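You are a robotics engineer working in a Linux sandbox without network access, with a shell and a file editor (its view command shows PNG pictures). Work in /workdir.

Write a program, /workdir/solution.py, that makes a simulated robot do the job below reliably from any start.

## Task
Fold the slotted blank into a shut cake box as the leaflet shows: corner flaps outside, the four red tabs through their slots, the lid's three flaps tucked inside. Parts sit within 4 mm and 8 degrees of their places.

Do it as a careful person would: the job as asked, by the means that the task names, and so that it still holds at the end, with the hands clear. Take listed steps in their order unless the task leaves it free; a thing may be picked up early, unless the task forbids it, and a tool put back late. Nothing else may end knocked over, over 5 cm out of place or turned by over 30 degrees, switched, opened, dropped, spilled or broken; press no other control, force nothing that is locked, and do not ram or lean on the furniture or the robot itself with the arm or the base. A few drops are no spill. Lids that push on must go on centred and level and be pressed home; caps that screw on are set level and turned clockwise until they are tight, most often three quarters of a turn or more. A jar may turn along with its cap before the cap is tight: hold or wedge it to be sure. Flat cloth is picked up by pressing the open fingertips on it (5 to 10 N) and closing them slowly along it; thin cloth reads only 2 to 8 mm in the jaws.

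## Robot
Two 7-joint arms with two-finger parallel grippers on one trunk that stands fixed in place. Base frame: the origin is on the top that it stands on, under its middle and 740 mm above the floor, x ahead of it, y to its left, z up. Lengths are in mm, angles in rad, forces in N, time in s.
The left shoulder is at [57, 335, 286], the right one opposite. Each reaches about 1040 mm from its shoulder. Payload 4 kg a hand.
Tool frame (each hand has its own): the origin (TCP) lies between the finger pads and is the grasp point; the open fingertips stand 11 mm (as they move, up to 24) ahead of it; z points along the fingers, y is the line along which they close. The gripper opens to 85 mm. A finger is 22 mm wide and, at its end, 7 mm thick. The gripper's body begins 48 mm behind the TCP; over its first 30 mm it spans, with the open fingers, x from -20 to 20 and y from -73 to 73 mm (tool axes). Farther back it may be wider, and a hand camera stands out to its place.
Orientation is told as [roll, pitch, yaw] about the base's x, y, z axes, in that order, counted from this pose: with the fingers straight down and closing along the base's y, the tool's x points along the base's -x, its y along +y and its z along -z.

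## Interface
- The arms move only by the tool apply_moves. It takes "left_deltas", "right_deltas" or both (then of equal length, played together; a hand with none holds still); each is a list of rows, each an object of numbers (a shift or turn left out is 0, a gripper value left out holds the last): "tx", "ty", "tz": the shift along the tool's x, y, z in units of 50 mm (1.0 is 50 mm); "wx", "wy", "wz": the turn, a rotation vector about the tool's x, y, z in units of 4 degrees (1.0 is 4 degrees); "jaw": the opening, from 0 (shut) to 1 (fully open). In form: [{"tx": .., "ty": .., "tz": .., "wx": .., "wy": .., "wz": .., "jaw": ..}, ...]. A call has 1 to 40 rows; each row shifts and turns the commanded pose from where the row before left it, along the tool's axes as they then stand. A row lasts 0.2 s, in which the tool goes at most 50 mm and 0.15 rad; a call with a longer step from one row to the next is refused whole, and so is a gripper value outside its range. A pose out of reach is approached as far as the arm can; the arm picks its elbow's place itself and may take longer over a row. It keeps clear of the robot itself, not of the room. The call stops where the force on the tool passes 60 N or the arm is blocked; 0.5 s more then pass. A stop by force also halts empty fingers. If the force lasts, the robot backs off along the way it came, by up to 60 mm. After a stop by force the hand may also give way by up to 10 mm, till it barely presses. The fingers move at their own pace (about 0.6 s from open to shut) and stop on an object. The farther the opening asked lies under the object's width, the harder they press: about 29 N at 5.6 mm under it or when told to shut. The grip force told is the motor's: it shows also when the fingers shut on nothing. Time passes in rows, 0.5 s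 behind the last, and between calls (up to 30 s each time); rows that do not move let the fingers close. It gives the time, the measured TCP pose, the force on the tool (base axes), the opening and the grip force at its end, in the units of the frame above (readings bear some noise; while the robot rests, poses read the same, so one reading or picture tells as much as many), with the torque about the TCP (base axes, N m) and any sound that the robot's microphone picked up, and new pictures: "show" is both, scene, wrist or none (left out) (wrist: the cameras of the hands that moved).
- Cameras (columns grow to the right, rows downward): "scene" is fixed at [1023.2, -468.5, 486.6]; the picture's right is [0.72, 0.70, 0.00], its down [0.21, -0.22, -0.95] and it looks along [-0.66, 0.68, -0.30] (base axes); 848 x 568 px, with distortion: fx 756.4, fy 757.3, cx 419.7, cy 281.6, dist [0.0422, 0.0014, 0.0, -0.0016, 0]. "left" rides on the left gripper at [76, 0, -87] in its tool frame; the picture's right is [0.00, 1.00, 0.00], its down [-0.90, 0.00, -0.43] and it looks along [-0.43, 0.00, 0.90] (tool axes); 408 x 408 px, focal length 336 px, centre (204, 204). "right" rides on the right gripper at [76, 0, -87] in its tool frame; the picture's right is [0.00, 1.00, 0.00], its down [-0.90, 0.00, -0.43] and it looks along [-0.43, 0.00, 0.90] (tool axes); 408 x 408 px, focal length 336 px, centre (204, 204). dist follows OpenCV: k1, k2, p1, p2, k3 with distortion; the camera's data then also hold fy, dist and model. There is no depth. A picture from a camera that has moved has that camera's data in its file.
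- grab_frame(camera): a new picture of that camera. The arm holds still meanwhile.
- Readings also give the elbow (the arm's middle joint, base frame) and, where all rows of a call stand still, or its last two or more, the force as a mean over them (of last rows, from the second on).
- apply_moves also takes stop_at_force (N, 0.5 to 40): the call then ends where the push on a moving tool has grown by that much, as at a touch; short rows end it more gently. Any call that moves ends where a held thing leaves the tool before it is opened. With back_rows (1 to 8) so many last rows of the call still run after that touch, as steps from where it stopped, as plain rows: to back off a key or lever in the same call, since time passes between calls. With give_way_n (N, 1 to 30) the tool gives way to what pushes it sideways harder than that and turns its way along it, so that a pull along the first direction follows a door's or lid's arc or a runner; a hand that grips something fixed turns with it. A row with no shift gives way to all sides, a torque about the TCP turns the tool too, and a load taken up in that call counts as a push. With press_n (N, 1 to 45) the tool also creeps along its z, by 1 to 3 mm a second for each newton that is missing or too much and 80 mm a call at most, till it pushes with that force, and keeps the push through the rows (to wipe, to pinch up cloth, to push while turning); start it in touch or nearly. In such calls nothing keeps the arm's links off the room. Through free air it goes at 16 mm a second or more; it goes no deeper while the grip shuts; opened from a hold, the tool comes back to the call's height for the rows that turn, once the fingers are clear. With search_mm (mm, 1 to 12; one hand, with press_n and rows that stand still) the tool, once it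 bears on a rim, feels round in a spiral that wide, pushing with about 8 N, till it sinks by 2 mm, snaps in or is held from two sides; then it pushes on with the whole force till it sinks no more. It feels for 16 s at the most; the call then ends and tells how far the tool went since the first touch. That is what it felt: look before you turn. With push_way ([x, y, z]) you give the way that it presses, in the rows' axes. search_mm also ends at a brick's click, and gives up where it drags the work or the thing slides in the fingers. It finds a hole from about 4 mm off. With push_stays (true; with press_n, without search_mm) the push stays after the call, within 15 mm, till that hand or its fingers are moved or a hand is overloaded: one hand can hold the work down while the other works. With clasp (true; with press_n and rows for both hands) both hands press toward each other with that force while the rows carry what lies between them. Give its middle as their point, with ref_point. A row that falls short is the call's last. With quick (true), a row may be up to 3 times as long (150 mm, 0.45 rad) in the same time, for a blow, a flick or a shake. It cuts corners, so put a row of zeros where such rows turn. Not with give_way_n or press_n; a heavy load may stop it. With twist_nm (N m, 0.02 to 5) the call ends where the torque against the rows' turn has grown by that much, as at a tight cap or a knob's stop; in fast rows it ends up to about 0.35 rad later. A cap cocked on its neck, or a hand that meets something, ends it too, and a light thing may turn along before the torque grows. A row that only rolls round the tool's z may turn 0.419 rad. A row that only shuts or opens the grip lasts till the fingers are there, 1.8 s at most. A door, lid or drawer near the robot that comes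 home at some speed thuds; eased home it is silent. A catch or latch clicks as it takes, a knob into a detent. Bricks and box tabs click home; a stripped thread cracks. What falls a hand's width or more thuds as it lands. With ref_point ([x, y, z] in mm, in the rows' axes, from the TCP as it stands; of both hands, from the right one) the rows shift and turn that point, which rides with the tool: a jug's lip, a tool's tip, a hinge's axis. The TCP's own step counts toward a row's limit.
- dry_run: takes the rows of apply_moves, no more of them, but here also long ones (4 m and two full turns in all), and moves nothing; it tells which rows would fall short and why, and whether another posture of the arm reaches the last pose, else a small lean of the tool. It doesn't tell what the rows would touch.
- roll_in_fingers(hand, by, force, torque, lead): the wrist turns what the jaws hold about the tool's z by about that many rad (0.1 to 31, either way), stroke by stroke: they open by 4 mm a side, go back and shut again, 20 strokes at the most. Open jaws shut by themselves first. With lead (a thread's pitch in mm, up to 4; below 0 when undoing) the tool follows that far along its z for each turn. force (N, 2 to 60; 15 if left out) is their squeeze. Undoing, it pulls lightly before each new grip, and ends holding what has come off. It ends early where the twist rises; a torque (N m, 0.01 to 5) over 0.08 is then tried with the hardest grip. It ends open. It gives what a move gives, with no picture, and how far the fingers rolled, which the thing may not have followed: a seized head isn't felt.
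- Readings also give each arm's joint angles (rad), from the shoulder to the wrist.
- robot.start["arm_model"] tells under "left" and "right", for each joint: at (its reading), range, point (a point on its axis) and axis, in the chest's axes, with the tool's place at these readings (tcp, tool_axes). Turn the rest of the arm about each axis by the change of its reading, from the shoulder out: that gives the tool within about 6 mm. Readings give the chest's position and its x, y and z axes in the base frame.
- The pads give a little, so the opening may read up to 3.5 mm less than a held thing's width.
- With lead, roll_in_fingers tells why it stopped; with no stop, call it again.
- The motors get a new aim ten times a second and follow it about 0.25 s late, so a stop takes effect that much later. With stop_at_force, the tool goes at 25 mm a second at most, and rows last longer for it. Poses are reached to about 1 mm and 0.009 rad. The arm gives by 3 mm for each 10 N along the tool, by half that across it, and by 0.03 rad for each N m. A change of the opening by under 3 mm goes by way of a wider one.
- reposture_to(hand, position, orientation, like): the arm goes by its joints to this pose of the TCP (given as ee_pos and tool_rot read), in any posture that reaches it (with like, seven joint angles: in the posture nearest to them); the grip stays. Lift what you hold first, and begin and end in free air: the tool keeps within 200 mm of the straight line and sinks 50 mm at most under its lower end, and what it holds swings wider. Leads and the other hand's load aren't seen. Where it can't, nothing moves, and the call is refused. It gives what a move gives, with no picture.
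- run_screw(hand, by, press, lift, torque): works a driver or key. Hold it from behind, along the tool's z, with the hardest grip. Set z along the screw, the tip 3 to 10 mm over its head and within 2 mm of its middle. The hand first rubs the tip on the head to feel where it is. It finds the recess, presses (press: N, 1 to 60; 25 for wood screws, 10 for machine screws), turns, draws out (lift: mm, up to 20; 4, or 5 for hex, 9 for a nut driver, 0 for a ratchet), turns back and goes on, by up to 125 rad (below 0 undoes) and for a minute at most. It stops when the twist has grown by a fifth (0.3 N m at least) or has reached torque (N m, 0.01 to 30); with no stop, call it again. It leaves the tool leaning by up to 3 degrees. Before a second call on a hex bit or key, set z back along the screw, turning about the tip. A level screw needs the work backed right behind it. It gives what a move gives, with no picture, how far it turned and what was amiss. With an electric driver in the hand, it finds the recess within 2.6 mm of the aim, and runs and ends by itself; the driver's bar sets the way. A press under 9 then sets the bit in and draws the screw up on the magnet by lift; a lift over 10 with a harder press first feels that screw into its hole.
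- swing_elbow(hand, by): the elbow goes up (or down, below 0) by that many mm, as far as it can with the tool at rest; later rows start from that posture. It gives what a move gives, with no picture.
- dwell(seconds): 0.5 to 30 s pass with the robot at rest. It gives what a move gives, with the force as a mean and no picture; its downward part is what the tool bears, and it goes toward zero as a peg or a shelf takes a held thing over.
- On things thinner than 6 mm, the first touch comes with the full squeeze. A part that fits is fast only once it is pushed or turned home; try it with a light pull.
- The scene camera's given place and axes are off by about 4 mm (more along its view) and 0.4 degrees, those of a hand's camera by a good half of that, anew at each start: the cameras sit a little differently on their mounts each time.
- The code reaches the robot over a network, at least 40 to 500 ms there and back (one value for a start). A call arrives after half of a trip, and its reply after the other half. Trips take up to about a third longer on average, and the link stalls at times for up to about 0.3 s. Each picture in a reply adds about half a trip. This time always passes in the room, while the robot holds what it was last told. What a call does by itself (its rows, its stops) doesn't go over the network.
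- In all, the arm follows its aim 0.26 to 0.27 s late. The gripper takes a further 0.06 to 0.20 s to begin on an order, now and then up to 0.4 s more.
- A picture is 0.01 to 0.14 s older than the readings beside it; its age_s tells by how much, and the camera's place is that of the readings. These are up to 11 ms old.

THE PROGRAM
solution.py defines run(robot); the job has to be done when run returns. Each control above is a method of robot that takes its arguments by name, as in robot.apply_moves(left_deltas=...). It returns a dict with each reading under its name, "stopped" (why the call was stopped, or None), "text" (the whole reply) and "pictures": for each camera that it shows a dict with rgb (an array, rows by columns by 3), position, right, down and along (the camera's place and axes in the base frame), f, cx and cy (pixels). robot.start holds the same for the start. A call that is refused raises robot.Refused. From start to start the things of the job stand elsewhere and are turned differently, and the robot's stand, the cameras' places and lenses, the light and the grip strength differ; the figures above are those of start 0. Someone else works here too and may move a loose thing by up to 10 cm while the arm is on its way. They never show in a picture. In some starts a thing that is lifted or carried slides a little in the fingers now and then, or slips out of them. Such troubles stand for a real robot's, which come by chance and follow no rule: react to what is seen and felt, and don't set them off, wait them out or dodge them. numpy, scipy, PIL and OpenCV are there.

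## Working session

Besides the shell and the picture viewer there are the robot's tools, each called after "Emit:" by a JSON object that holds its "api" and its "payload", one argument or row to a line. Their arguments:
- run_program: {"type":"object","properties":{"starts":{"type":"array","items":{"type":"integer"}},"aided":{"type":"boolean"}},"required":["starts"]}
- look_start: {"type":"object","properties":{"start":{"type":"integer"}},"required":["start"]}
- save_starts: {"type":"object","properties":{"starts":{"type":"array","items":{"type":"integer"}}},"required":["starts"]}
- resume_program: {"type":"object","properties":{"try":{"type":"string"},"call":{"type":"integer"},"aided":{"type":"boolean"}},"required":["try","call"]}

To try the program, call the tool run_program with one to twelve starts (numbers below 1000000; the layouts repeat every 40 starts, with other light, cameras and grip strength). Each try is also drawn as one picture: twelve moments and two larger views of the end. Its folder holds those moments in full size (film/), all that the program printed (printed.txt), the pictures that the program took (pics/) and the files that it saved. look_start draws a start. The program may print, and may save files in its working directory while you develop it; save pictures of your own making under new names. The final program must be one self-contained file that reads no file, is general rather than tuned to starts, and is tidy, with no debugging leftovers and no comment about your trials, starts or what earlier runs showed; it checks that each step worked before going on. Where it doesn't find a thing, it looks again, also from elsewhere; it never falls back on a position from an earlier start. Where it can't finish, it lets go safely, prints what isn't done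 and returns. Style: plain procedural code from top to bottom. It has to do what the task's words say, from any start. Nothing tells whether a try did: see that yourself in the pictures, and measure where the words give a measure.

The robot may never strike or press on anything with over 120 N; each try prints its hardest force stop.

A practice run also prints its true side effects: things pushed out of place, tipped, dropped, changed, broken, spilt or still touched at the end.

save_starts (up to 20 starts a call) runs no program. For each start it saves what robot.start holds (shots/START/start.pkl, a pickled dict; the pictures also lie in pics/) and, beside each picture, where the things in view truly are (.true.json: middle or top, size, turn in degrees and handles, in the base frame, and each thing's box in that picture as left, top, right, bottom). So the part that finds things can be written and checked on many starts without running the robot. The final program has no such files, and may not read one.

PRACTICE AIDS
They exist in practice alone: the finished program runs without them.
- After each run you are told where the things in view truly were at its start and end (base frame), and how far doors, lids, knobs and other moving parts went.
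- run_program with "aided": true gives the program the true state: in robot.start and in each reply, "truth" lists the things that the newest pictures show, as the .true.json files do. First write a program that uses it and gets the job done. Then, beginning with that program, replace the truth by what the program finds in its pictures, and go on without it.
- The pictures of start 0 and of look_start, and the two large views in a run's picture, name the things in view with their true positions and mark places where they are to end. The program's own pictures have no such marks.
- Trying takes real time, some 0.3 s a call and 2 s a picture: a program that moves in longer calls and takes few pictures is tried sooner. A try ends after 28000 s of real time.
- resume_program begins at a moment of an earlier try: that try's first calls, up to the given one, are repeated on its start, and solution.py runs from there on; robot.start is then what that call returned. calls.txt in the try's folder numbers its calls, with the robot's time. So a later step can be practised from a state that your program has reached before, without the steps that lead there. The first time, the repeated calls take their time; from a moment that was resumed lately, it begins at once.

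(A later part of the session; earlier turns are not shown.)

```bash
cd /workdir/src; cat mk.py; cat a_geo.py b_arm.py c_room.py
```

```text
"""mk.py [final] [quiet] [resume=dir:call] [extra=file]  -> ../solution.py"""
import sys,os,base64,re
os.chdir('/workdir/src');A=dict((a.split('=')+[1])[:2] for a in sys.argv[1:])
parts='a_geo b_arm c_room d_move e_ways f_jobs g_plan h_eye h_card h_room h_look i_run'.split()
text='\n\n\n'.join(open(p+'.py').read().strip('\n') for p in parts)+'\n'
if 'final' in A:
    text=re.sub(r'(?m)^ *(note|note_\w+|checkpoint)\(.*\n','',text)
else:
    res=None
    if 'resume' in A:
        d,c=A['resume'].split(':');res=(int(c),base64.b64encode(open(f'../runs/{d}/state_{int(c):03d}.z','rb').read()).decode())
    text+=f"\nLOUD = {'quiet' not in A}\nRESUME = {res!r}\n"
    text+=open('dev_log.py').read()
    if 'extra' in A: text+=open(A['extra']).read()
compile(text,'s','exec');open('../solution.py','w').write(text);print(len(text.split('\n')),'lines');os.system('date')
"""Folds the slotted blank into a shut cake box, following the leaflet.

Lengths are in mm and card angles in degrees. Poses are 4 x 4 matrices. The blank's own
frame lies on the table under the middle of its base, x to the right and y toward the lid.
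"""
import contextlib
import itertools

import cv2
import numpy as np
from scipy import ndimage
from scipy.spatial import cKDTree
from scipy.spatial.transform import Rotation

X, Y, Z = np.eye(3)
HANDS = ('left', 'right')
OTHER = {'left': 'right', 'right': 'left'}
SIDES = {'left': -1, 'right': 1}
SIDE_WALLS = ['left wall', 'right wall']
FRONT_FLAPS = ['front left corner flap', 'front right corner flap']
BACK_FLAPS = ['back left corner flap', 'back right corner flap']


# ---------------------------------------------------------------- geometry

def unit(v):
    v = np.asarray(v, float)
    return v / np.maximum(np.linalg.norm(v, axis=-1, keepdims=True), 1e-12)


def turn(axis, degrees):
    return Rotation.from_rotvec(np.radians(degrees) * unit(axis)).as_matrix()


def pose(position, axes=np.eye(3)):
    matrix = np.eye(4)
    matrix[:3, :3], matrix[:3, 3] = axes, position
    return matrix


def moved(matrix, points):
    return np.asarray(points, float) @ np.swapaxes(matrix[..., :3, :3], -1, -2) + matrix[..., None, :3, 3]


def on_table(places):
    """The poses of places (x, y, yaw in degrees) on the table."""
    places = np.asarray(places, float)
    poses = np.tile(np.eye(4), (*places.shape[:-1], 1, 1))
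    cosine, sine = np.cos(np.radians(places[..., 2])), np.sin(np.radians(places[..., 2]))
    poses[..., 0, 0], poses[..., 0, 1], poses[..., 1, 0], poses[..., 1, 1] = cosine, -sine, sine, cosine
    poses[..., :2, 3] = places[..., :2]
    return poses


def place_of(ground):
    return np.array([*ground[:2, 3], np.degrees(np.arctan2(ground[1, 0], ground[0, 0]))])


def axes_from(z, x):
    z = unit(z)
    x = unit(x - z * (x @ z))
    return np.column_stack([x, np.cross(z, x), z])


def thinned(points, spacing):
    return points[np.unique(np.rint(points / spacing), axis=0, return_index=True)[1]]


def wrap(degrees):
    return (degrees + 180) % 360 - 180


def apart(a, b):
    """Distance in mm and angle in rad between two poses."""
    cosine = (np.trace(a[:3, :3].T @ b[:3, :3]) - 1) / 2
    return np.linalg.norm(a[:3, 3] - b[:3, 3]), np.arccos(np.clip(cosine, -1, 1))


def between(a, b, mm, rad):
    """Evenly spaced poses after a, up to and including b."""
    distance, angle = apart(a, b)
    count = int(max(1, np.ceil(distance / mm), np.ceil(angle / rad)))
    shares = np.arange(1, count + 1)[:, None] / count
    spin = Rotation.from_matrix(a[:3, :3].T @ b[:3, :3]).as_rotvec()
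    poses = np.tile(np.eye(4), (count, 1, 1))
    poses[:, :3, :3] = a[:3, :3] @ Rotation.from_rotvec(shares * spin).as_matrix()
    poses[:, :3, 3] = a[:3, 3] + shares * (b[:3, 3] - a[:3, 3])
    return list(poses)


# ---------------------------------------------------------------- the blank

# Each panel: its parent, the start of its crease there, the directions along and out from
# the crease, and its outline in those two directions.
PANELS = {'base': (None, (0, 0), (1, 0), (0, 1), [(-69, -61), (69, -61), (69, 61), (-69, 61)])}
PANELS['front wall'] = ('base', (0, -61), (1, 0), (0, -1), [(-70.7, 0), (70.7, 0), (70.7, 66.5), (-70.7, 66.5)])
PANELS['back wall'] = ('base', (0, 61), (1, 0), (0, 1), [(-71, 0), (71, 0), (71, 67), (-71, 67)])
PANELS['lid'] = ('back wall', (0, 67), (1, 0), (0, 1), [(-66.6, 0), (66.6, 0), (66.6, 120), (-66.6, 120)])
PANELS['tuck flap'] = ('lid', (0, 120), (1, 0), (0, 1), [(-63, 0), (63, 0), (63, 13), (56.5, 19.6), (-56.5, 19.6), (-63, 13)])
for side, sign in SIDES.items():
    PANELS[f'{side} wall'] = ('base', (69 * sign, 0), (0, 1), (sign, 0), [(-59.7, 0), (59.7, 0), (59.7, 66.7), (-59.7, 66.7)])
    PANELS[f'{side} dust flap'] = ('lid', (66.6 * sign, 0), (0, 1), (sign, 0), [(1.8, 0), (116.8, 0), (62.2, 60.7)])
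    for end in ('front', 'back'):
        PANELS[f'{end} {side} corner flap'] = (f'{end} wall', (71 * sign, 0), (0, 1), (sign, 0),
                                               [(2, 0), (65.7, 0), (64.7, 17.3), (42.5, 29.7), (4.3, 29.7)])
        PANELS[f'{end} {side} tab'] = (f'{end} {side} corner flap', (0, 30), (1, 0), (0, 1),
                                       [(9.8, 0), (28.6, 0), (28.6, 5), (25.2, 11.3), (13.7, 11.3), (9.8, 5)])

# A shape gives every crease's angle, and how far the tray is tipped on to its back wall.
FLAT = {'tipped': 0, 'front wall': 12, 'back wall': 0, 'lid': 0, 'tuck flap': 16}
for side in SIDES:
    FLAT.update({f'{side} wall': 14, f'{side} dust flap': 14})
    for end in ('front', 'back'):
        FLAT.update({f'{end} {side} corner flap': 10, f'{end} {side} tab': 16})


def panel_frames(shape):
    """Each panel's frame: x along its crease, y out from it, z out of its inner face."""
    frames = {'base': pose([0, 61, 1], turn(X, -shape['tipped'])) @ pose([0, -61, 0])}
    for name, (parent, start, along, out, _) in PANELS.items():
        if parent:
            cosine, sine = np.cos(np.radians(shape[name])), np.sin(np.radians(shape[name]))
            frames[name] = frames[parent] @ np.array([[along[0], out[0] * cosine, -out[0] * sine, start[0]],
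                                                      [along[1], out[1] * cosine, -out[1] * sine, start[1]],
                                                      [0, sine, cosine, 0], [0, 0, 0, 1]])
    return frames


def outline_dots(outline, step):
    """Points round an outline and on a coarser grid inside it."""
    corners = np.array(outline, float)
    dots = [np.linspace(a, b, int(np.linalg.norm(b - a) / step) + 1, endpoint=False)
            for a, b in zip(corners, np.roll(corners, -1, 0))]
    low, high = corners.min(0), corners.max(0)
    for dot in itertools.product(*[np.arange(low[i] + 2 * step, high[i] - step, 2 * step) for i in (0, 1)]):
        if cv2.pointPolygonTest(corners.astype('f4'), dot, False) > 0:
            dots.append([dot])
    return np.pad(np.vstack(dots), ((0, 0), (0, 1)))


DOTS = {name: outline_dots(panel[4], 8) for name, panel in PANELS.items()}


def card_dots(shape, names=tuple(PANELS)):
    frames = panel_frames(shape)
    return np.vstack([moved(frames[name], DOTS[name]) for name in names])


# ---------------------------------------------------------------- the arms

SHOULDER = {'left': np.array([60, 330, 285.7]), 'right': np.array([60, -330, 285.7])}
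JOINT_SIGN = {'left': np.array([-1, 1, 1, 1, 1, 1, 1]), 'right': np.array([1, 1, -1, 1, -1, 1, -1])}
UPPER_ARM, FOREARM, WRIST_TO_TCP = 420.8, 314.4, 309.5
JOINT_LOW = np.array([-3.054, -2.199, -3.054, 0.035, -3.054, -2.042, -3.054])
JOINT_HIGH = np.array([3.054, 2.199, 3.054, 2.531, 3.054, 2.042, 3.054])
JOINT_SPARE = np.array([0.1, 0.1, 0.25, 0.035, 0.12, 0.08, 0.12])
TOOL_DOWN = np.diag([-1.0, 1.0, -1.0])
FULLY_OPEN = 85.0

# Balls that cover a hand with shut fingers: x, y, z from the TCP, radius, and the share of
# the opening by which each moves outward.
HAND_BALLS = np.array([
    (0, 1, 13, 12, .5), (0, -1, 13, 12, -.5), (0, 6, -6, 17, .5), (0, -6, -6, 17, -.5),
    (0, 16, -30, 23, .45), (0, -16, -30, 23, -.45), (0, 38, -62, 26, .12), (0, -38, -62, 26, -.12),
    (0, 0, -85, 40, 0), (-30, 0, -98, 30, 0), (80, 0, -98, 31, 0), (52, 0, -128, 22, 0), (0, 0, -135, 44, 0),
    (52, 24, -178, 28, 0), (52, -24, -178, 28, 0), (0, 0, -185, 46, 0), (0, 0, -240, 47, 0), (0, 0, -305, 56, 0)])
FINGER_BALLS = 8
RADII = np.r_[HAND_BALLS[:, 3], 50, 50, 50, 50, 58, 50, 50, 50]
# The elbow and the upper arm need more room where the two arms pass each other.
PASSING_RADII = RADII + np.r_[[0] * (len(HAND_BALLS) + 2), 10, 22, 18, 18, 24, 26]
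BASE_BALLS = np.array([(*SHOULDER[hand][:2], z) for hand in HANDS for z in range(35, 290, 15)])
ARM = {hand: {} for hand in HANDS}


def fingertips_ahead(opening):
    return float(np.interp(opening, [0, 20, 42, 64, 85], [24, 23.9, 22.2, 17.8, 10.7]))


def tool_at(tip, axes, opening=0):
    """The tool pose that has the middle of its fingertips at this point."""
    return pose(tip - axes[:, 2] * fingertips_ahead(opening), axes)


def drawn_back(tool, mm):
    return tool @ pose([0, 0, -mm])


def finger_corners(axes, opening=0):
    """The corners of both fingertips, from their middle; the first four are the +y finger's."""
    return np.array([(x, finger * (opening / 2 + y), 0)
                     for finger in (1, -1) for y in (0, 7) for x in (-11, 11)]) @ axes.T


def hand_balls(tools, opening):
    centres = HAND_BALLS[:, :3] + np.outer(HAND_BALLS[:, 4] * opening, Y)
    centres[:6, 2] += fingertips_ahead(opening) - 24
    return moved(tools, centres)


def arm_balls(hand, tools, elbows, opening):
    """Centres of the balls that cover the hand, the forearm and the upper arm."""
    wrists = tools[..., :3, 3] - WRIST_TO_TCP * tools[..., :3, 2]
    forearm = [elbows + share * (wrists - elbows) for share in (0.8, 0.6, 0.4, 0.2, 0)]
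    upper = [elbows + share * (SHOULDER[hand] - elbows) for share in (0.18, 0.36, 0.54)]
    return np.concatenate([hand_balls(tools, opening), np.stack(forearm + upper, -2)], -2)


def gap_between(balls, others):
    """The least gap between two sets of balls (whole arms or only hands)."""
    square = ((balls ** 2).sum(-1)[..., :, None] + (others ** 2).sum(-1)[..., None, :]
              - 2 * balls @ np.swapaxes(others, -1, -2))
    radii = PASSING_RADII[:balls.shape[-2], None] + PASSING_RADII[:others.shape[-2]]
    return (np.sqrt(np.maximum(square, 0)) - radii).min((-1, -2))


def gap_to_dots(tools, opening, dots, fingers=True):
    """The least gap between each tool pose's hand and some points, with or without its fingers."""
    local = (dots - tools[..., None, :3, 3]) @ tools[..., :3, :3]
    x, y = np.abs(local[..., 0]), np.abs(local[..., 1]) - opening / 2
    back = fingertips_ahead(opening) - local[..., 2]
    links = np.minimum(0.8 * (back - 8), 63 - 0.38 * opening)
    gap = np.maximum.reduce([x - 20, 0.8 * (y - links), 40 - back, back - 115, np.minimum(6 - y, 66 - back)])
    if fingers:
        gap = np.minimum(gap, np.maximum.reduce([x - 11, -y, 0.85 * (y - 7 - 0.6 * np.maximum(back - 4, 0)),
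                                                 -back, back - 46]))
    for ball in HAND_BALLS[FINGER_BALLS:FINGER_BALLS + 5]:
        gap = np.minimum(gap, np.linalg.norm(local - ball[:3], axis=-1) - ball[3])
    return gap.min(-1)


def zyz_angles(axes):
    return (np.arctan2(axes[..., 1, 2], axes[..., 0, 2]), np.arccos(np.clip(axes[..., 2, 2], -1, 1)),
            np.arctan2(axes[..., 2, 1], -axes[..., 2, 0]))


def twin_angles(angles, twin, signs):
    """Where twin is set, the other three angles that give the same turn, with the outer two turned by these signs."""
    first, middle, last = angles
    return first - twin * np.copysign(np.pi, signs[0]), np.where(twin, -middle, middle), last - twin * np.copysign(np.pi, signs[-1])


def usual_posture(hand, tools):
    """Joint angles and elbow places for tool poses: the elbow is up, but for the arm's chosen swivel."""
    wrists = tools[..., :3, 3] - WRIST_TO_TCP * tools[..., :3, 2]
    span = np.linalg.norm(wrists - SHOULDER[hand], axis=-1)
    ahead = unit(wrists - SHOULDER[hand])
    up, swivel = unit(Z - ahead * ahead[..., 2:]), np.radians(ARM[hand]['swivel'])
    up = up * np.cos(swivel) + np.cross(up, ahead) * np.sin(swivel)
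    rise = np.arccos(np.clip((UPPER_ARM ** 2 + span ** 2 - FOREARM ** 2) / (2 * UPPER_ARM * span), -1, 1))[..., None]
    bend = np.arccos(np.clip((span ** 2 - UPPER_ARM ** 2 - FOREARM ** 2) / (2 * UPPER_ARM * FOREARM), -1, 1))
    upper, across = ahead * np.cos(rise) + up * np.sin(rise), np.cross(up, ahead)
    elbows = SHOULDER[hand] + UPPER_ARM * upper
    fore = unit(wrists - elbows)
    shoulder = zyz_angles(np.stack([np.cross(across, upper), across, upper], -1))
    wrist = zyz_angles(np.stack([np.cross(across, fore), across, fore], -2) @ (tools[..., :3, :3] * [-1, -1, 1]))
    joints = [*twin_angles(shoulder, ARM[hand]['leans back'], (swivel, -swivel)), bend,
              *twin_angles(wrist, np.abs(wrist[0]) > 2.0, wrist)]
    return np.stack(joints, -1) * JOINT_SIGN[hand], elbows


def arm_at(hand, joints):
    """The tool poses and the elbow places at some sets of joint angles."""
    joints = joints * JOINT_SIGN[hand]
    upper = Rotation.from_euler('ZYZ', joints[:, :3]).as_matrix()
    fore = upper @ Rotation.from_rotvec(joints[:, 3:4] * Y).as_matrix()
    elbows, tools = SHOULDER[hand] + UPPER_ARM * upper[..., 2], np.tile(np.eye(4), (len(joints), 1, 1))
    tools[:, :3, :3] = fore @ Rotation.from_euler('ZYZ', joints[:, 4:]).as_matrix() * [-1, -1, 1]
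    tools[:, :3, 3] = elbows + FOREARM * fore[..., 2] + WRIST_TO_TCP * tools[:, :3, 2]
    return tools, elbows


def forward(hand, joints):
    """The tool pose, the elbow and the Jacobian (m and rad) at these joint angles."""
    frame, point, axes, points = np.eye(3), SHOULDER[hand], [], []
    for index, angle in enumerate(joints * JOINT_SIGN[hand]):
        point = point + frame[:, 2] * {3: UPPER_ARM, 4: FOREARM}.get(index, 0)
        c, s = np.cos(angle), np.sin(angle)
        axes.append(frame[:, 1 if index % 2 else 2] * JOINT_SIGN[hand][index])
        points.append(point)
        frame = frame @ ([[c, 0, s], [0, 1, 0], [-s, 0, c]] if index % 2 else [[c, -s, 0], [s, c, 0], [0, 0, 1]])
    tcp = point + WRIST_TO_TCP * frame[:, 2]
    jacobian = np.hstack([np.cross(axes, tcp - points) / 1000, axes]).T
    return pose(tcp, frame * [-1, -1, 1]), points[3], jacobian


def joint_step(hand, joints, goal):
    """The smallest change of the joints that brings the tool to a pose close by."""
    tool, _, jacobian = forward(hand, joints)
    spin = goal[:3, :3] @ tool[:3, :3].T
    error = np.r_[(goal[:3, 3] - tool[:3, 3]) / 1000, (spin - spin.T)[[2, 0, 1], [1, 2, 0]] / 2]
    return joints + jacobian.T @ np.linalg.solve(jacobian @ jacobian.T + 1e-6 * np.eye(6), error)


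def joint_room(joints):
    """How far the joints are from their stops: under 0 is too near, 1 is ample."""
    return (np.minimum(joints - JOINT_LOW, JOINT_HIGH - joints) / JOINT_SPARE - 1).min(-1) / 1.5
# ---------------------------------------------------------------- the room

CELL = 10.0
GRID_LOW, GRID_SIZE = np.array([-350.0, -800.0, 0.0]), np.array([106, 161, 90])
GRID = GRID_LOW + CELL * np.stack(np.indices(GRID_SIZE, dtype='f4'), -1)
ROOM = {'screens': np.zeros((0, 3)), 'in doubt': False}


def gap_to_stand(points):
    """Distance to the robot's mast, its foot and the two arm bases."""
    x, y, z = points[..., 0], points[..., 1], points[..., 2]
    foot = np.maximum(np.hypot(x, y) - 55, z - 75)
    plate = np.maximum.reduce([np.abs(x + 20) - 92, np.abs(y) - 32, np.abs(z - 85) - 35])
    pole = np.hypot(x + 0.27 * np.maximum(z - 110, 0), y) - 22
    bases = np.maximum(np.hypot(x - 60, np.abs(y) - 330) - 48 - 12 * (z > 135), z - 335)
    return np.minimum.reduce([foot, plate, pole, bases])


def gap_to_bounds(points):
    """Distance to where the arms don't go: off the map, close to the mast, or behind it."""
    x, y, z = points[..., 0], points[..., 1], points[..., 2]
    mast = np.hypot(np.maximum(x + 0.27 * np.maximum(z - 110, 0), 0), y) - np.interp(z, [200, 400, 520], [22, 30, 54])
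    return np.minimum.reduce([mast.astype('f4'), x + 370, 820 - np.abs(y), 910 - z])


def depth_map(inside):
    """How far each cell lies inside a region; outside it is negative."""
    cells = ndimage.distance_transform_edt(inside) - ndimage.distance_transform_edt(~inside) + 0.5 - inside
    return (CELL * cells).astype('f4')


def set_room(walls, things, table):
    """Keeps distance maps for the cells that are filled and for the table's top, and the cells that block the view."""
    stand, ROOM['in doubt'] = gap_to_stand(GRID), False
    bounds = np.minimum(stand, gap_to_bounds(GRID))
    ROOM['things'], ROOM['table'] = depth_map(~(walls | things)), depth_map(table)[..., None]
    ROOM['fixed'], ROOM['walls'] = np.minimum(ROOM['things'], bounds), np.minimum(depth_map(~walls), bounds)
    solid = things | (stand < -4)
    ROOM['screens'] = thinned(GRID[solid & ~ndimage.binary_erosion(solid)], 2 * CELL)


def room_map(name, points, smooth=False):
    cells = (points - GRID_LOW) / CELL
    if smooth:
        return ndimage.map_coordinates(ROOM[name], np.moveaxis(cells, -1, 0), order=1, mode='nearest')
    cells = np.clip(np.rint(cells).astype(int), 0, np.array(ROOM[name].shape) - 1)
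    return ROOM[name][cells[..., 0], cells[..., 1], cells[..., 2]]


def air_room(name, balls, smooth=False):
    """How free an arm's balls are in a map of the room: under 0 is too near, 1 is ample."""
    gaps = room_map(name, balls, smooth) - RADII
    gaps[..., FINGER_BALLS:] = np.minimum(gaps[..., FINGER_BALLS:], balls[..., FINGER_BALLS:, 2] - RADII[FINGER_BALLS:])
    return (gaps.min(-1) - 4) / 25


def card_room(dots, rests, grounds):
    """How free the card is of other things, and how well the table bears it, at these poses."""
    dots = moved(grounds, dots)
    stand = gap_to_stand(dots) - 10
    return np.minimum.reduce([(room_map('things', dots).min(-1) - 4) / 20,
                              (room_map('table', moved(grounds, rests)).min(-1) - 4) / 15,
                              np.where(dots[..., 2] > 22, stand / 15, 1 + stand.clip(-60, 0) / 80).min(-1)])


def tool_rooms(hand, tools, name):
    joints, elbows = usual_posture(hand, tools)
    return np.minimum(joint_room(joints), air_room(name, arm_balls(hand, tools, elbows, 40)))


def choose_posture(hand):
    """Chooses the swivel that serves an arm best in this room, and its parking place. An upper arm that
    leans back under a shelf can't pass the vertical, so it stays that way."""
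    arm = ARM[hand]
    arm['leans back'] = bool(arm['joints'][1] < 0 and room_map('walls', SHOULDER[hand] + UPPER_ARM * Z) < 80)
    tools = np.array([pose(spot, axes) for spot in itertools.product((130, 230, 330), range(-200, 201, 100), (40, 140))
                      for axes in PRESS_AXES])
    scores = {}
    for arm['swivel'] in (0, *range(-45, -14, 10), *range(15, 46, 10)):
        scores[arm['swivel']] = (tool_rooms(hand, tools, 'walls').clip(0, 1) ** 0.3).mean() - 0.03 * bool(arm['swivel'])
    arm['swivel'] = max(scores, key=scores.get)
    changes = np.array(list(itertools.product((0, -60, 60), (0, -60, -120, 60), (0, -30), (0, -35, -70, 35, 70), (0, -45, 45))))
    tools = np.array([pose([325 + x, -SIDES[hand] * (260 + y), 320 + z],
                           turn(Z, toward) @ turn(Y, 24) @ turn(Z, 180 + 7 * SIDES[hand] + roll) @ TOOL_DOWN)
                      for x, y, z, toward, roll in changes])
    upright = np.abs(usual_posture(hand, tools)[0][:, 1]) < 0.12
    arm['parking'] = tools[np.argmax(tool_rooms(hand, tools, 'fixed').clip(-3, 0.8) - upright - np.abs(changes).sum(1) / 600)]
    note('posture', hand, arm['swivel'], arm['leans back'], arm['parking'][:3, 3], arm['parking'][:3, 2].round(1), tool_rooms(hand, arm['parking'], 'fixed').round(1))


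def set_parking():
    """Keeps a distance map for each arm, with the other one parked."""
    for hand in HANDS:
        choose_posture(hand)
    for hand, other in OTHER.items():
        parking = ARM[other]['parking']
        ROOM[hand] = ROOM['fixed']
        for centre, radius in zip(arm_balls(other, parking, usual_posture(other, parking)[1], 30), PASSING_RADII):
            ROOM[hand] = np.minimum(ROOM[hand], np.linalg.norm(GRID - centre.astype('f4'), axis=-1) - radius)
```

```bash
cd /workdir/src; cat d_move.py
```

```text
# ---------------------------------------------------------------- moving

FAST, STEADY, SLOW = 45.0, 12.0, 4.0
JOINT_REACH = np.array([650, 750, 550, 550, 250, 330, 120])
DICE = np.random.default_rng(0)
BOX = {'place': None, 'shape': dict(FLAT), 'pushed home': {}, 'leaning': set(), 'time': 0}


def take_readings(reply):
    BOX['time'] = reply['time']
    for hand in HANDS:
        axes = Rotation.from_euler('xyz', reply[f'{hand}_tool_rot']).as_matrix() @ TOOL_DOWN
        ARM[hand].update(measured=pose(reply[f'{hand}_ee_pos'], axes), joints=np.array(reply[f'{hand}_joint angles']),
                         elbow=np.array(reply[f'{hand}_elbow']), force=np.array(reply[f'{hand}_wrist_force']),
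                         gap=reply[f'{hand}_opening'])
    return reply


def standing_balls(hand):
    return arm_balls(hand, ARM[hand]['measured'], ARM[hand]['elbow'], ARM[hand]['opening'])


def play(robot, hand, path, **options):
    """Runs a path of (tool pose, opening, mm a row) steps and returns the robot's last reply."""
    arm, rows = ARM[hand], []
    for goal, opening, pace in path:
        for tool in between(arm['tool'], goal, pace, min(0.14, pace / 90)):
            step = np.linalg.inv(arm['tool']) @ tool
            values = np.r_[step[:3, 3] / 50, Rotation.from_matrix(step[:3, :3]).as_rotvec(degrees=True) / 4]
            rows.append(dict(zip(('tx', 'ty', 'tz', 'wx', 'wy', 'wz'), values.tolist())))
            if opening != arm['opening']:
                rows[-1]['jaw'] = opening / FULLY_OPEN
            arm.update(tool=tool, opening=opening)
    for first in range(0, len(rows), 40):
        reply = take_readings(robot.apply_moves(**{f'{hand}_deltas': rows[first:first + 40]}, **options))
        note_heard(reply)
        if reply['stopped'] or 'out of reach' in reply['text']:
            arm.update(tool=arm['measured'], opening=arm['gap'])
            ROOM['in doubt'] = bool(reply['stopped'])
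            raise RuntimeError(f"the {hand} hand was stopped: {reply['stopped'] or 'out of reach'}")
    return reply


def settle(robot, hand):
    """Lets a hand in the air come to rest and returns its picture. Takes over its pose if it is astray."""
    arm = ARM[hand]
    reply = play(robot, hand, [(arm['tool'], arm['opening'], SLOW)] * 2, show='wrist')
    distance, angle = apart(arm['tool'], arm['measured'])
    if distance > 2.2 or angle > 0.015:
        note('resync', (arm['measured'] - arm['tool'])[:3, 3].round(1), '%.3f' % angle)
        arm['tool'] = arm['measured']
    return reply['pictures'][hand]


def trace(hand, joints, start, path, other=None, room=None):
    """Follows a path as the arm would. Returns the least room on the way, and the last joint angles."""
    tools, postures = [start], [joints]
    for goal, _, _ in path:
        for tool in between(tools[-1], goal, 22, 0.09):
            joints = joint_step(hand, joint_step(hand, joints, tool), tool)
            if np.abs(joints - postures[-1]).max() > 0.6 or joint_room(joints) < -0.5:
                return -1, joints
            tools.append(tool)
            postures.append(joints)
    postures = np.array(postures)
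    balls = arm_balls(hand, *arm_at(hand, postures), max(step[1] for step in path))
    rooms = np.minimum(joint_room(postures), air_room(room or hand, balls))
    if other is not None:
        rooms = np.minimum(rooms, (gap_between(balls, other) - 2) / 20)
    return rooms.min(), joints


def posture_gaps(hand, postures, dots):
    """The gap, less a margin, that each posture leaves to the room, to the robot itself and to the card."""
    balls = arm_balls(hand, *arm_at(hand, postures), ARM[hand]['opening'])
    own = np.linalg.norm(balls[:, :15, None] - balls[:, None, -3:], axis=-1) - RADII[:15, None] - RADII[-1]
    card = dots.query(balls)[0] - RADII
    return np.minimum.reduce([25 * air_room('fixed', balls, True), gap_between(balls, standing_balls(OTHER[hand])) - 12,
                              own.min((1, 2)), card.min(1) - 14, (balls[..., 2] - RADII).min(1) - 14])


def joint_distance(a, b):
    return np.linalg.norm((b - a) * JOINT_REACH, axis=-1)


def clear_part(hand, a, b, ends, dots, margin):
    """How far the joints can go straight from a toward b. Less of a gap will do near a route's tight ends."""
    steps = np.linspace(a, b, int(joint_distance(a, b) / 20) + 2)
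    wanted = np.min([np.maximum(gap - 11 + joint_distance(steps, end) / 8, min(gap, 0) - 1) for end, gap in ends], 0)
    blocked = posture_gaps(hand, steps, dots) < np.minimum(wanted, margin)
    return steps[max(0, np.argmax(blocked) - 2)] if blocked.any() else b


def centred(hand, route, dots):
    """A tight route in short steps, each nudged to the middle of its gap."""
    route = route[:1] + [step for a, b in zip(route, route[1:]) for step in np.linspace(a, b, int(joint_distance(a, b) / 130) + 2)[1:]]
    for index in list(range(1, len(route) - 1)) * 15:
        postures = route[index] + DICE.normal(0, np.linspace(0, 15, 60)[:, None], (60, 7)) / JOINT_REACH
        kinks = joint_distance(postures, (route[index - 1] + route[index + 1]) / 2)
        route[index] = postures[np.argmax(posture_gaps(hand, postures, dots).clip(None, 22) - kinks ** 2 / 500
                                          + 50 * joint_room(postures).clip(None, 0))]
    return route


def find_route(hand, start, goal, roomy):
    """Postures that lead clear of everything from one to another, or None. Random trees grow from both ends."""
    dots = cKDTree([-999 * Z] if BOX['place'] is None else moved(on_table(BOX['place']), card_dots(BOX['shape'])))
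    ends = list(zip((start, goal), posture_gaps(hand, np.array([start, goal]), dots)))
    trees, spot = ([[start]], [[goal]]), goal
    for attempt in range(1500):
        margin = max(-10, 9 - attempt // 40)
        for tree in trees[::-1 if attempt % 2 else 1]:
            branch = tree[np.argmin(joint_distance(np.array([branch[-1] for branch in tree]), spot))]
            wanted, spot = spot, clear_part(hand, branch[-1], spot, ends, dots, margin)
            tree.append(branch + [spot])
        if spot is wanted:
            break
        if attempt % 3:
            spot = spot + DICE.normal(0, 150, 7) / JOINT_REACH
        else:
            spot = start + DICE.random() * (goal - start) + DICE.normal(0, min(1.2, 0.3 + attempt / 200), 7)
        spot = spot.clip(JOINT_LOW + JOINT_SPARE, JOINT_HIGH - JOINT_SPARE)
    else:
        return None
    route = trees[0][-1] + trees[1][-1][-2::-1]
    for attempt in range(80):
        index = 1 + attempt % max(1, len(route) - 2)
        if len(route) > 2:
            before, corner, after = route[index - 1:index + 2]
            nearer = corner + DICE.random(7) * (before + DICE.random() * (after - before) - corner)
            if clear_part(hand, before, after, ends, dots, margin) is after:
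                del route[index]
            elif all(clear_part(hand, end, nearer, ends, dots, margin) is nearer for end in (before, after)):
                route[index] = nearer
    return centred(hand, route, dots) if roomy or margin < 3 else route


def legs_between(hand, a, b):
    """Postures from a to b, close enough for the tool to go nearly straight from each to the next."""
    for count in itertools.count(1):
        tcps = arm_at(hand, np.linspace(a, b, 8 * count + 1))[0][:, :3, 3]
        legs = [tcps[8 * leg:8 * leg + 9] for leg in range(count)]
        if all(np.linalg.norm(leg - np.linspace(leg[0], leg[-1], 9), axis=1).max() < 140
               and leg[[0, -1], 2].min() - leg[:, 2].min() < 30 for leg in legs):
            return list(np.linspace(a, b, count + 1)[1:])


def reposture(robot, hand, tool, joints):
    """Goes straight by the joints to a pose. Returns whether the robot took the order."""
    arm, angles = ARM[hand], Rotation.from_matrix(tool[:3, :3] @ TOOL_DOWN).as_euler('xyz')
    try:
        reply = take_readings(robot.reposture_to(hand=hand, position=tool[:3, 3].tolist(), orientation=angles.tolist(),
                                                 like=joints.tolist()))
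    except robot.Refused:
        note('REFUSED', hand, arm['joints'].round(2), joints.round(2), ARM[OTHER[hand]]['joints'].round(2))
        return False
    arm['tool'] = tool if apart(tool, arm['measured'])[0] < 5 else arm['measured']
    note_leg(hand, joints, reply)
    if reply['stopped']:
        ROOM['in doubt'] = True
        raise RuntimeError(f"the {hand} arm was stopped: {reply['stopped']}")
    return True


def try_travel(robot, hand, tool, opening):
    """Takes a hand through the air to a pose, in the usual posture. Returns whether there was a way."""
    arm, goal = ARM[hand], usual_posture(hand, tool)[0]
    if opening != arm['opening']:
        play(robot, hand, [(arm['tool'], opening, SLOW)])
    refused = False
    for _ in range(4):
        if apart(arm['tool'], tool)[0] < 5 and np.abs(arm['joints'] - goal).max() < 0.25:
            break
        route = find_route(hand, arm['joints'], goal, refused)
        if route is None:
            return False
        postures = [joints for a, b in zip(route, route[1:]) for joints in legs_between(hand, a, b)]
        note_route(hand, route, postures)
        for joints, step in zip(postures, [*arm_at(hand, np.array(postures))[0][:-1], tool]):
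            refused = not reposture(robot, hand, step, joints)
            if refused or np.abs(arm['joints'] - joints).max() > 0.25:
                break
    return apart(arm['tool'], tool)[0] < 5


def travel(robot, hand, tool, opening):
    if not try_travel(robot, hand, tool, opening):
        raise RuntimeError(f'no clear way for the {hand} arm')


def park(robot, hand):
    travel(robot, hand, ARM[hand]['parking'], ARM[hand]['opening'])


def park_both(robot):
    for hand in sorted(HANDS, key=lambda hand: apart(ARM[hand]['tool'], ARM[OTHER[hand]]['parking'])[0]):
        park(robot, hand)
```

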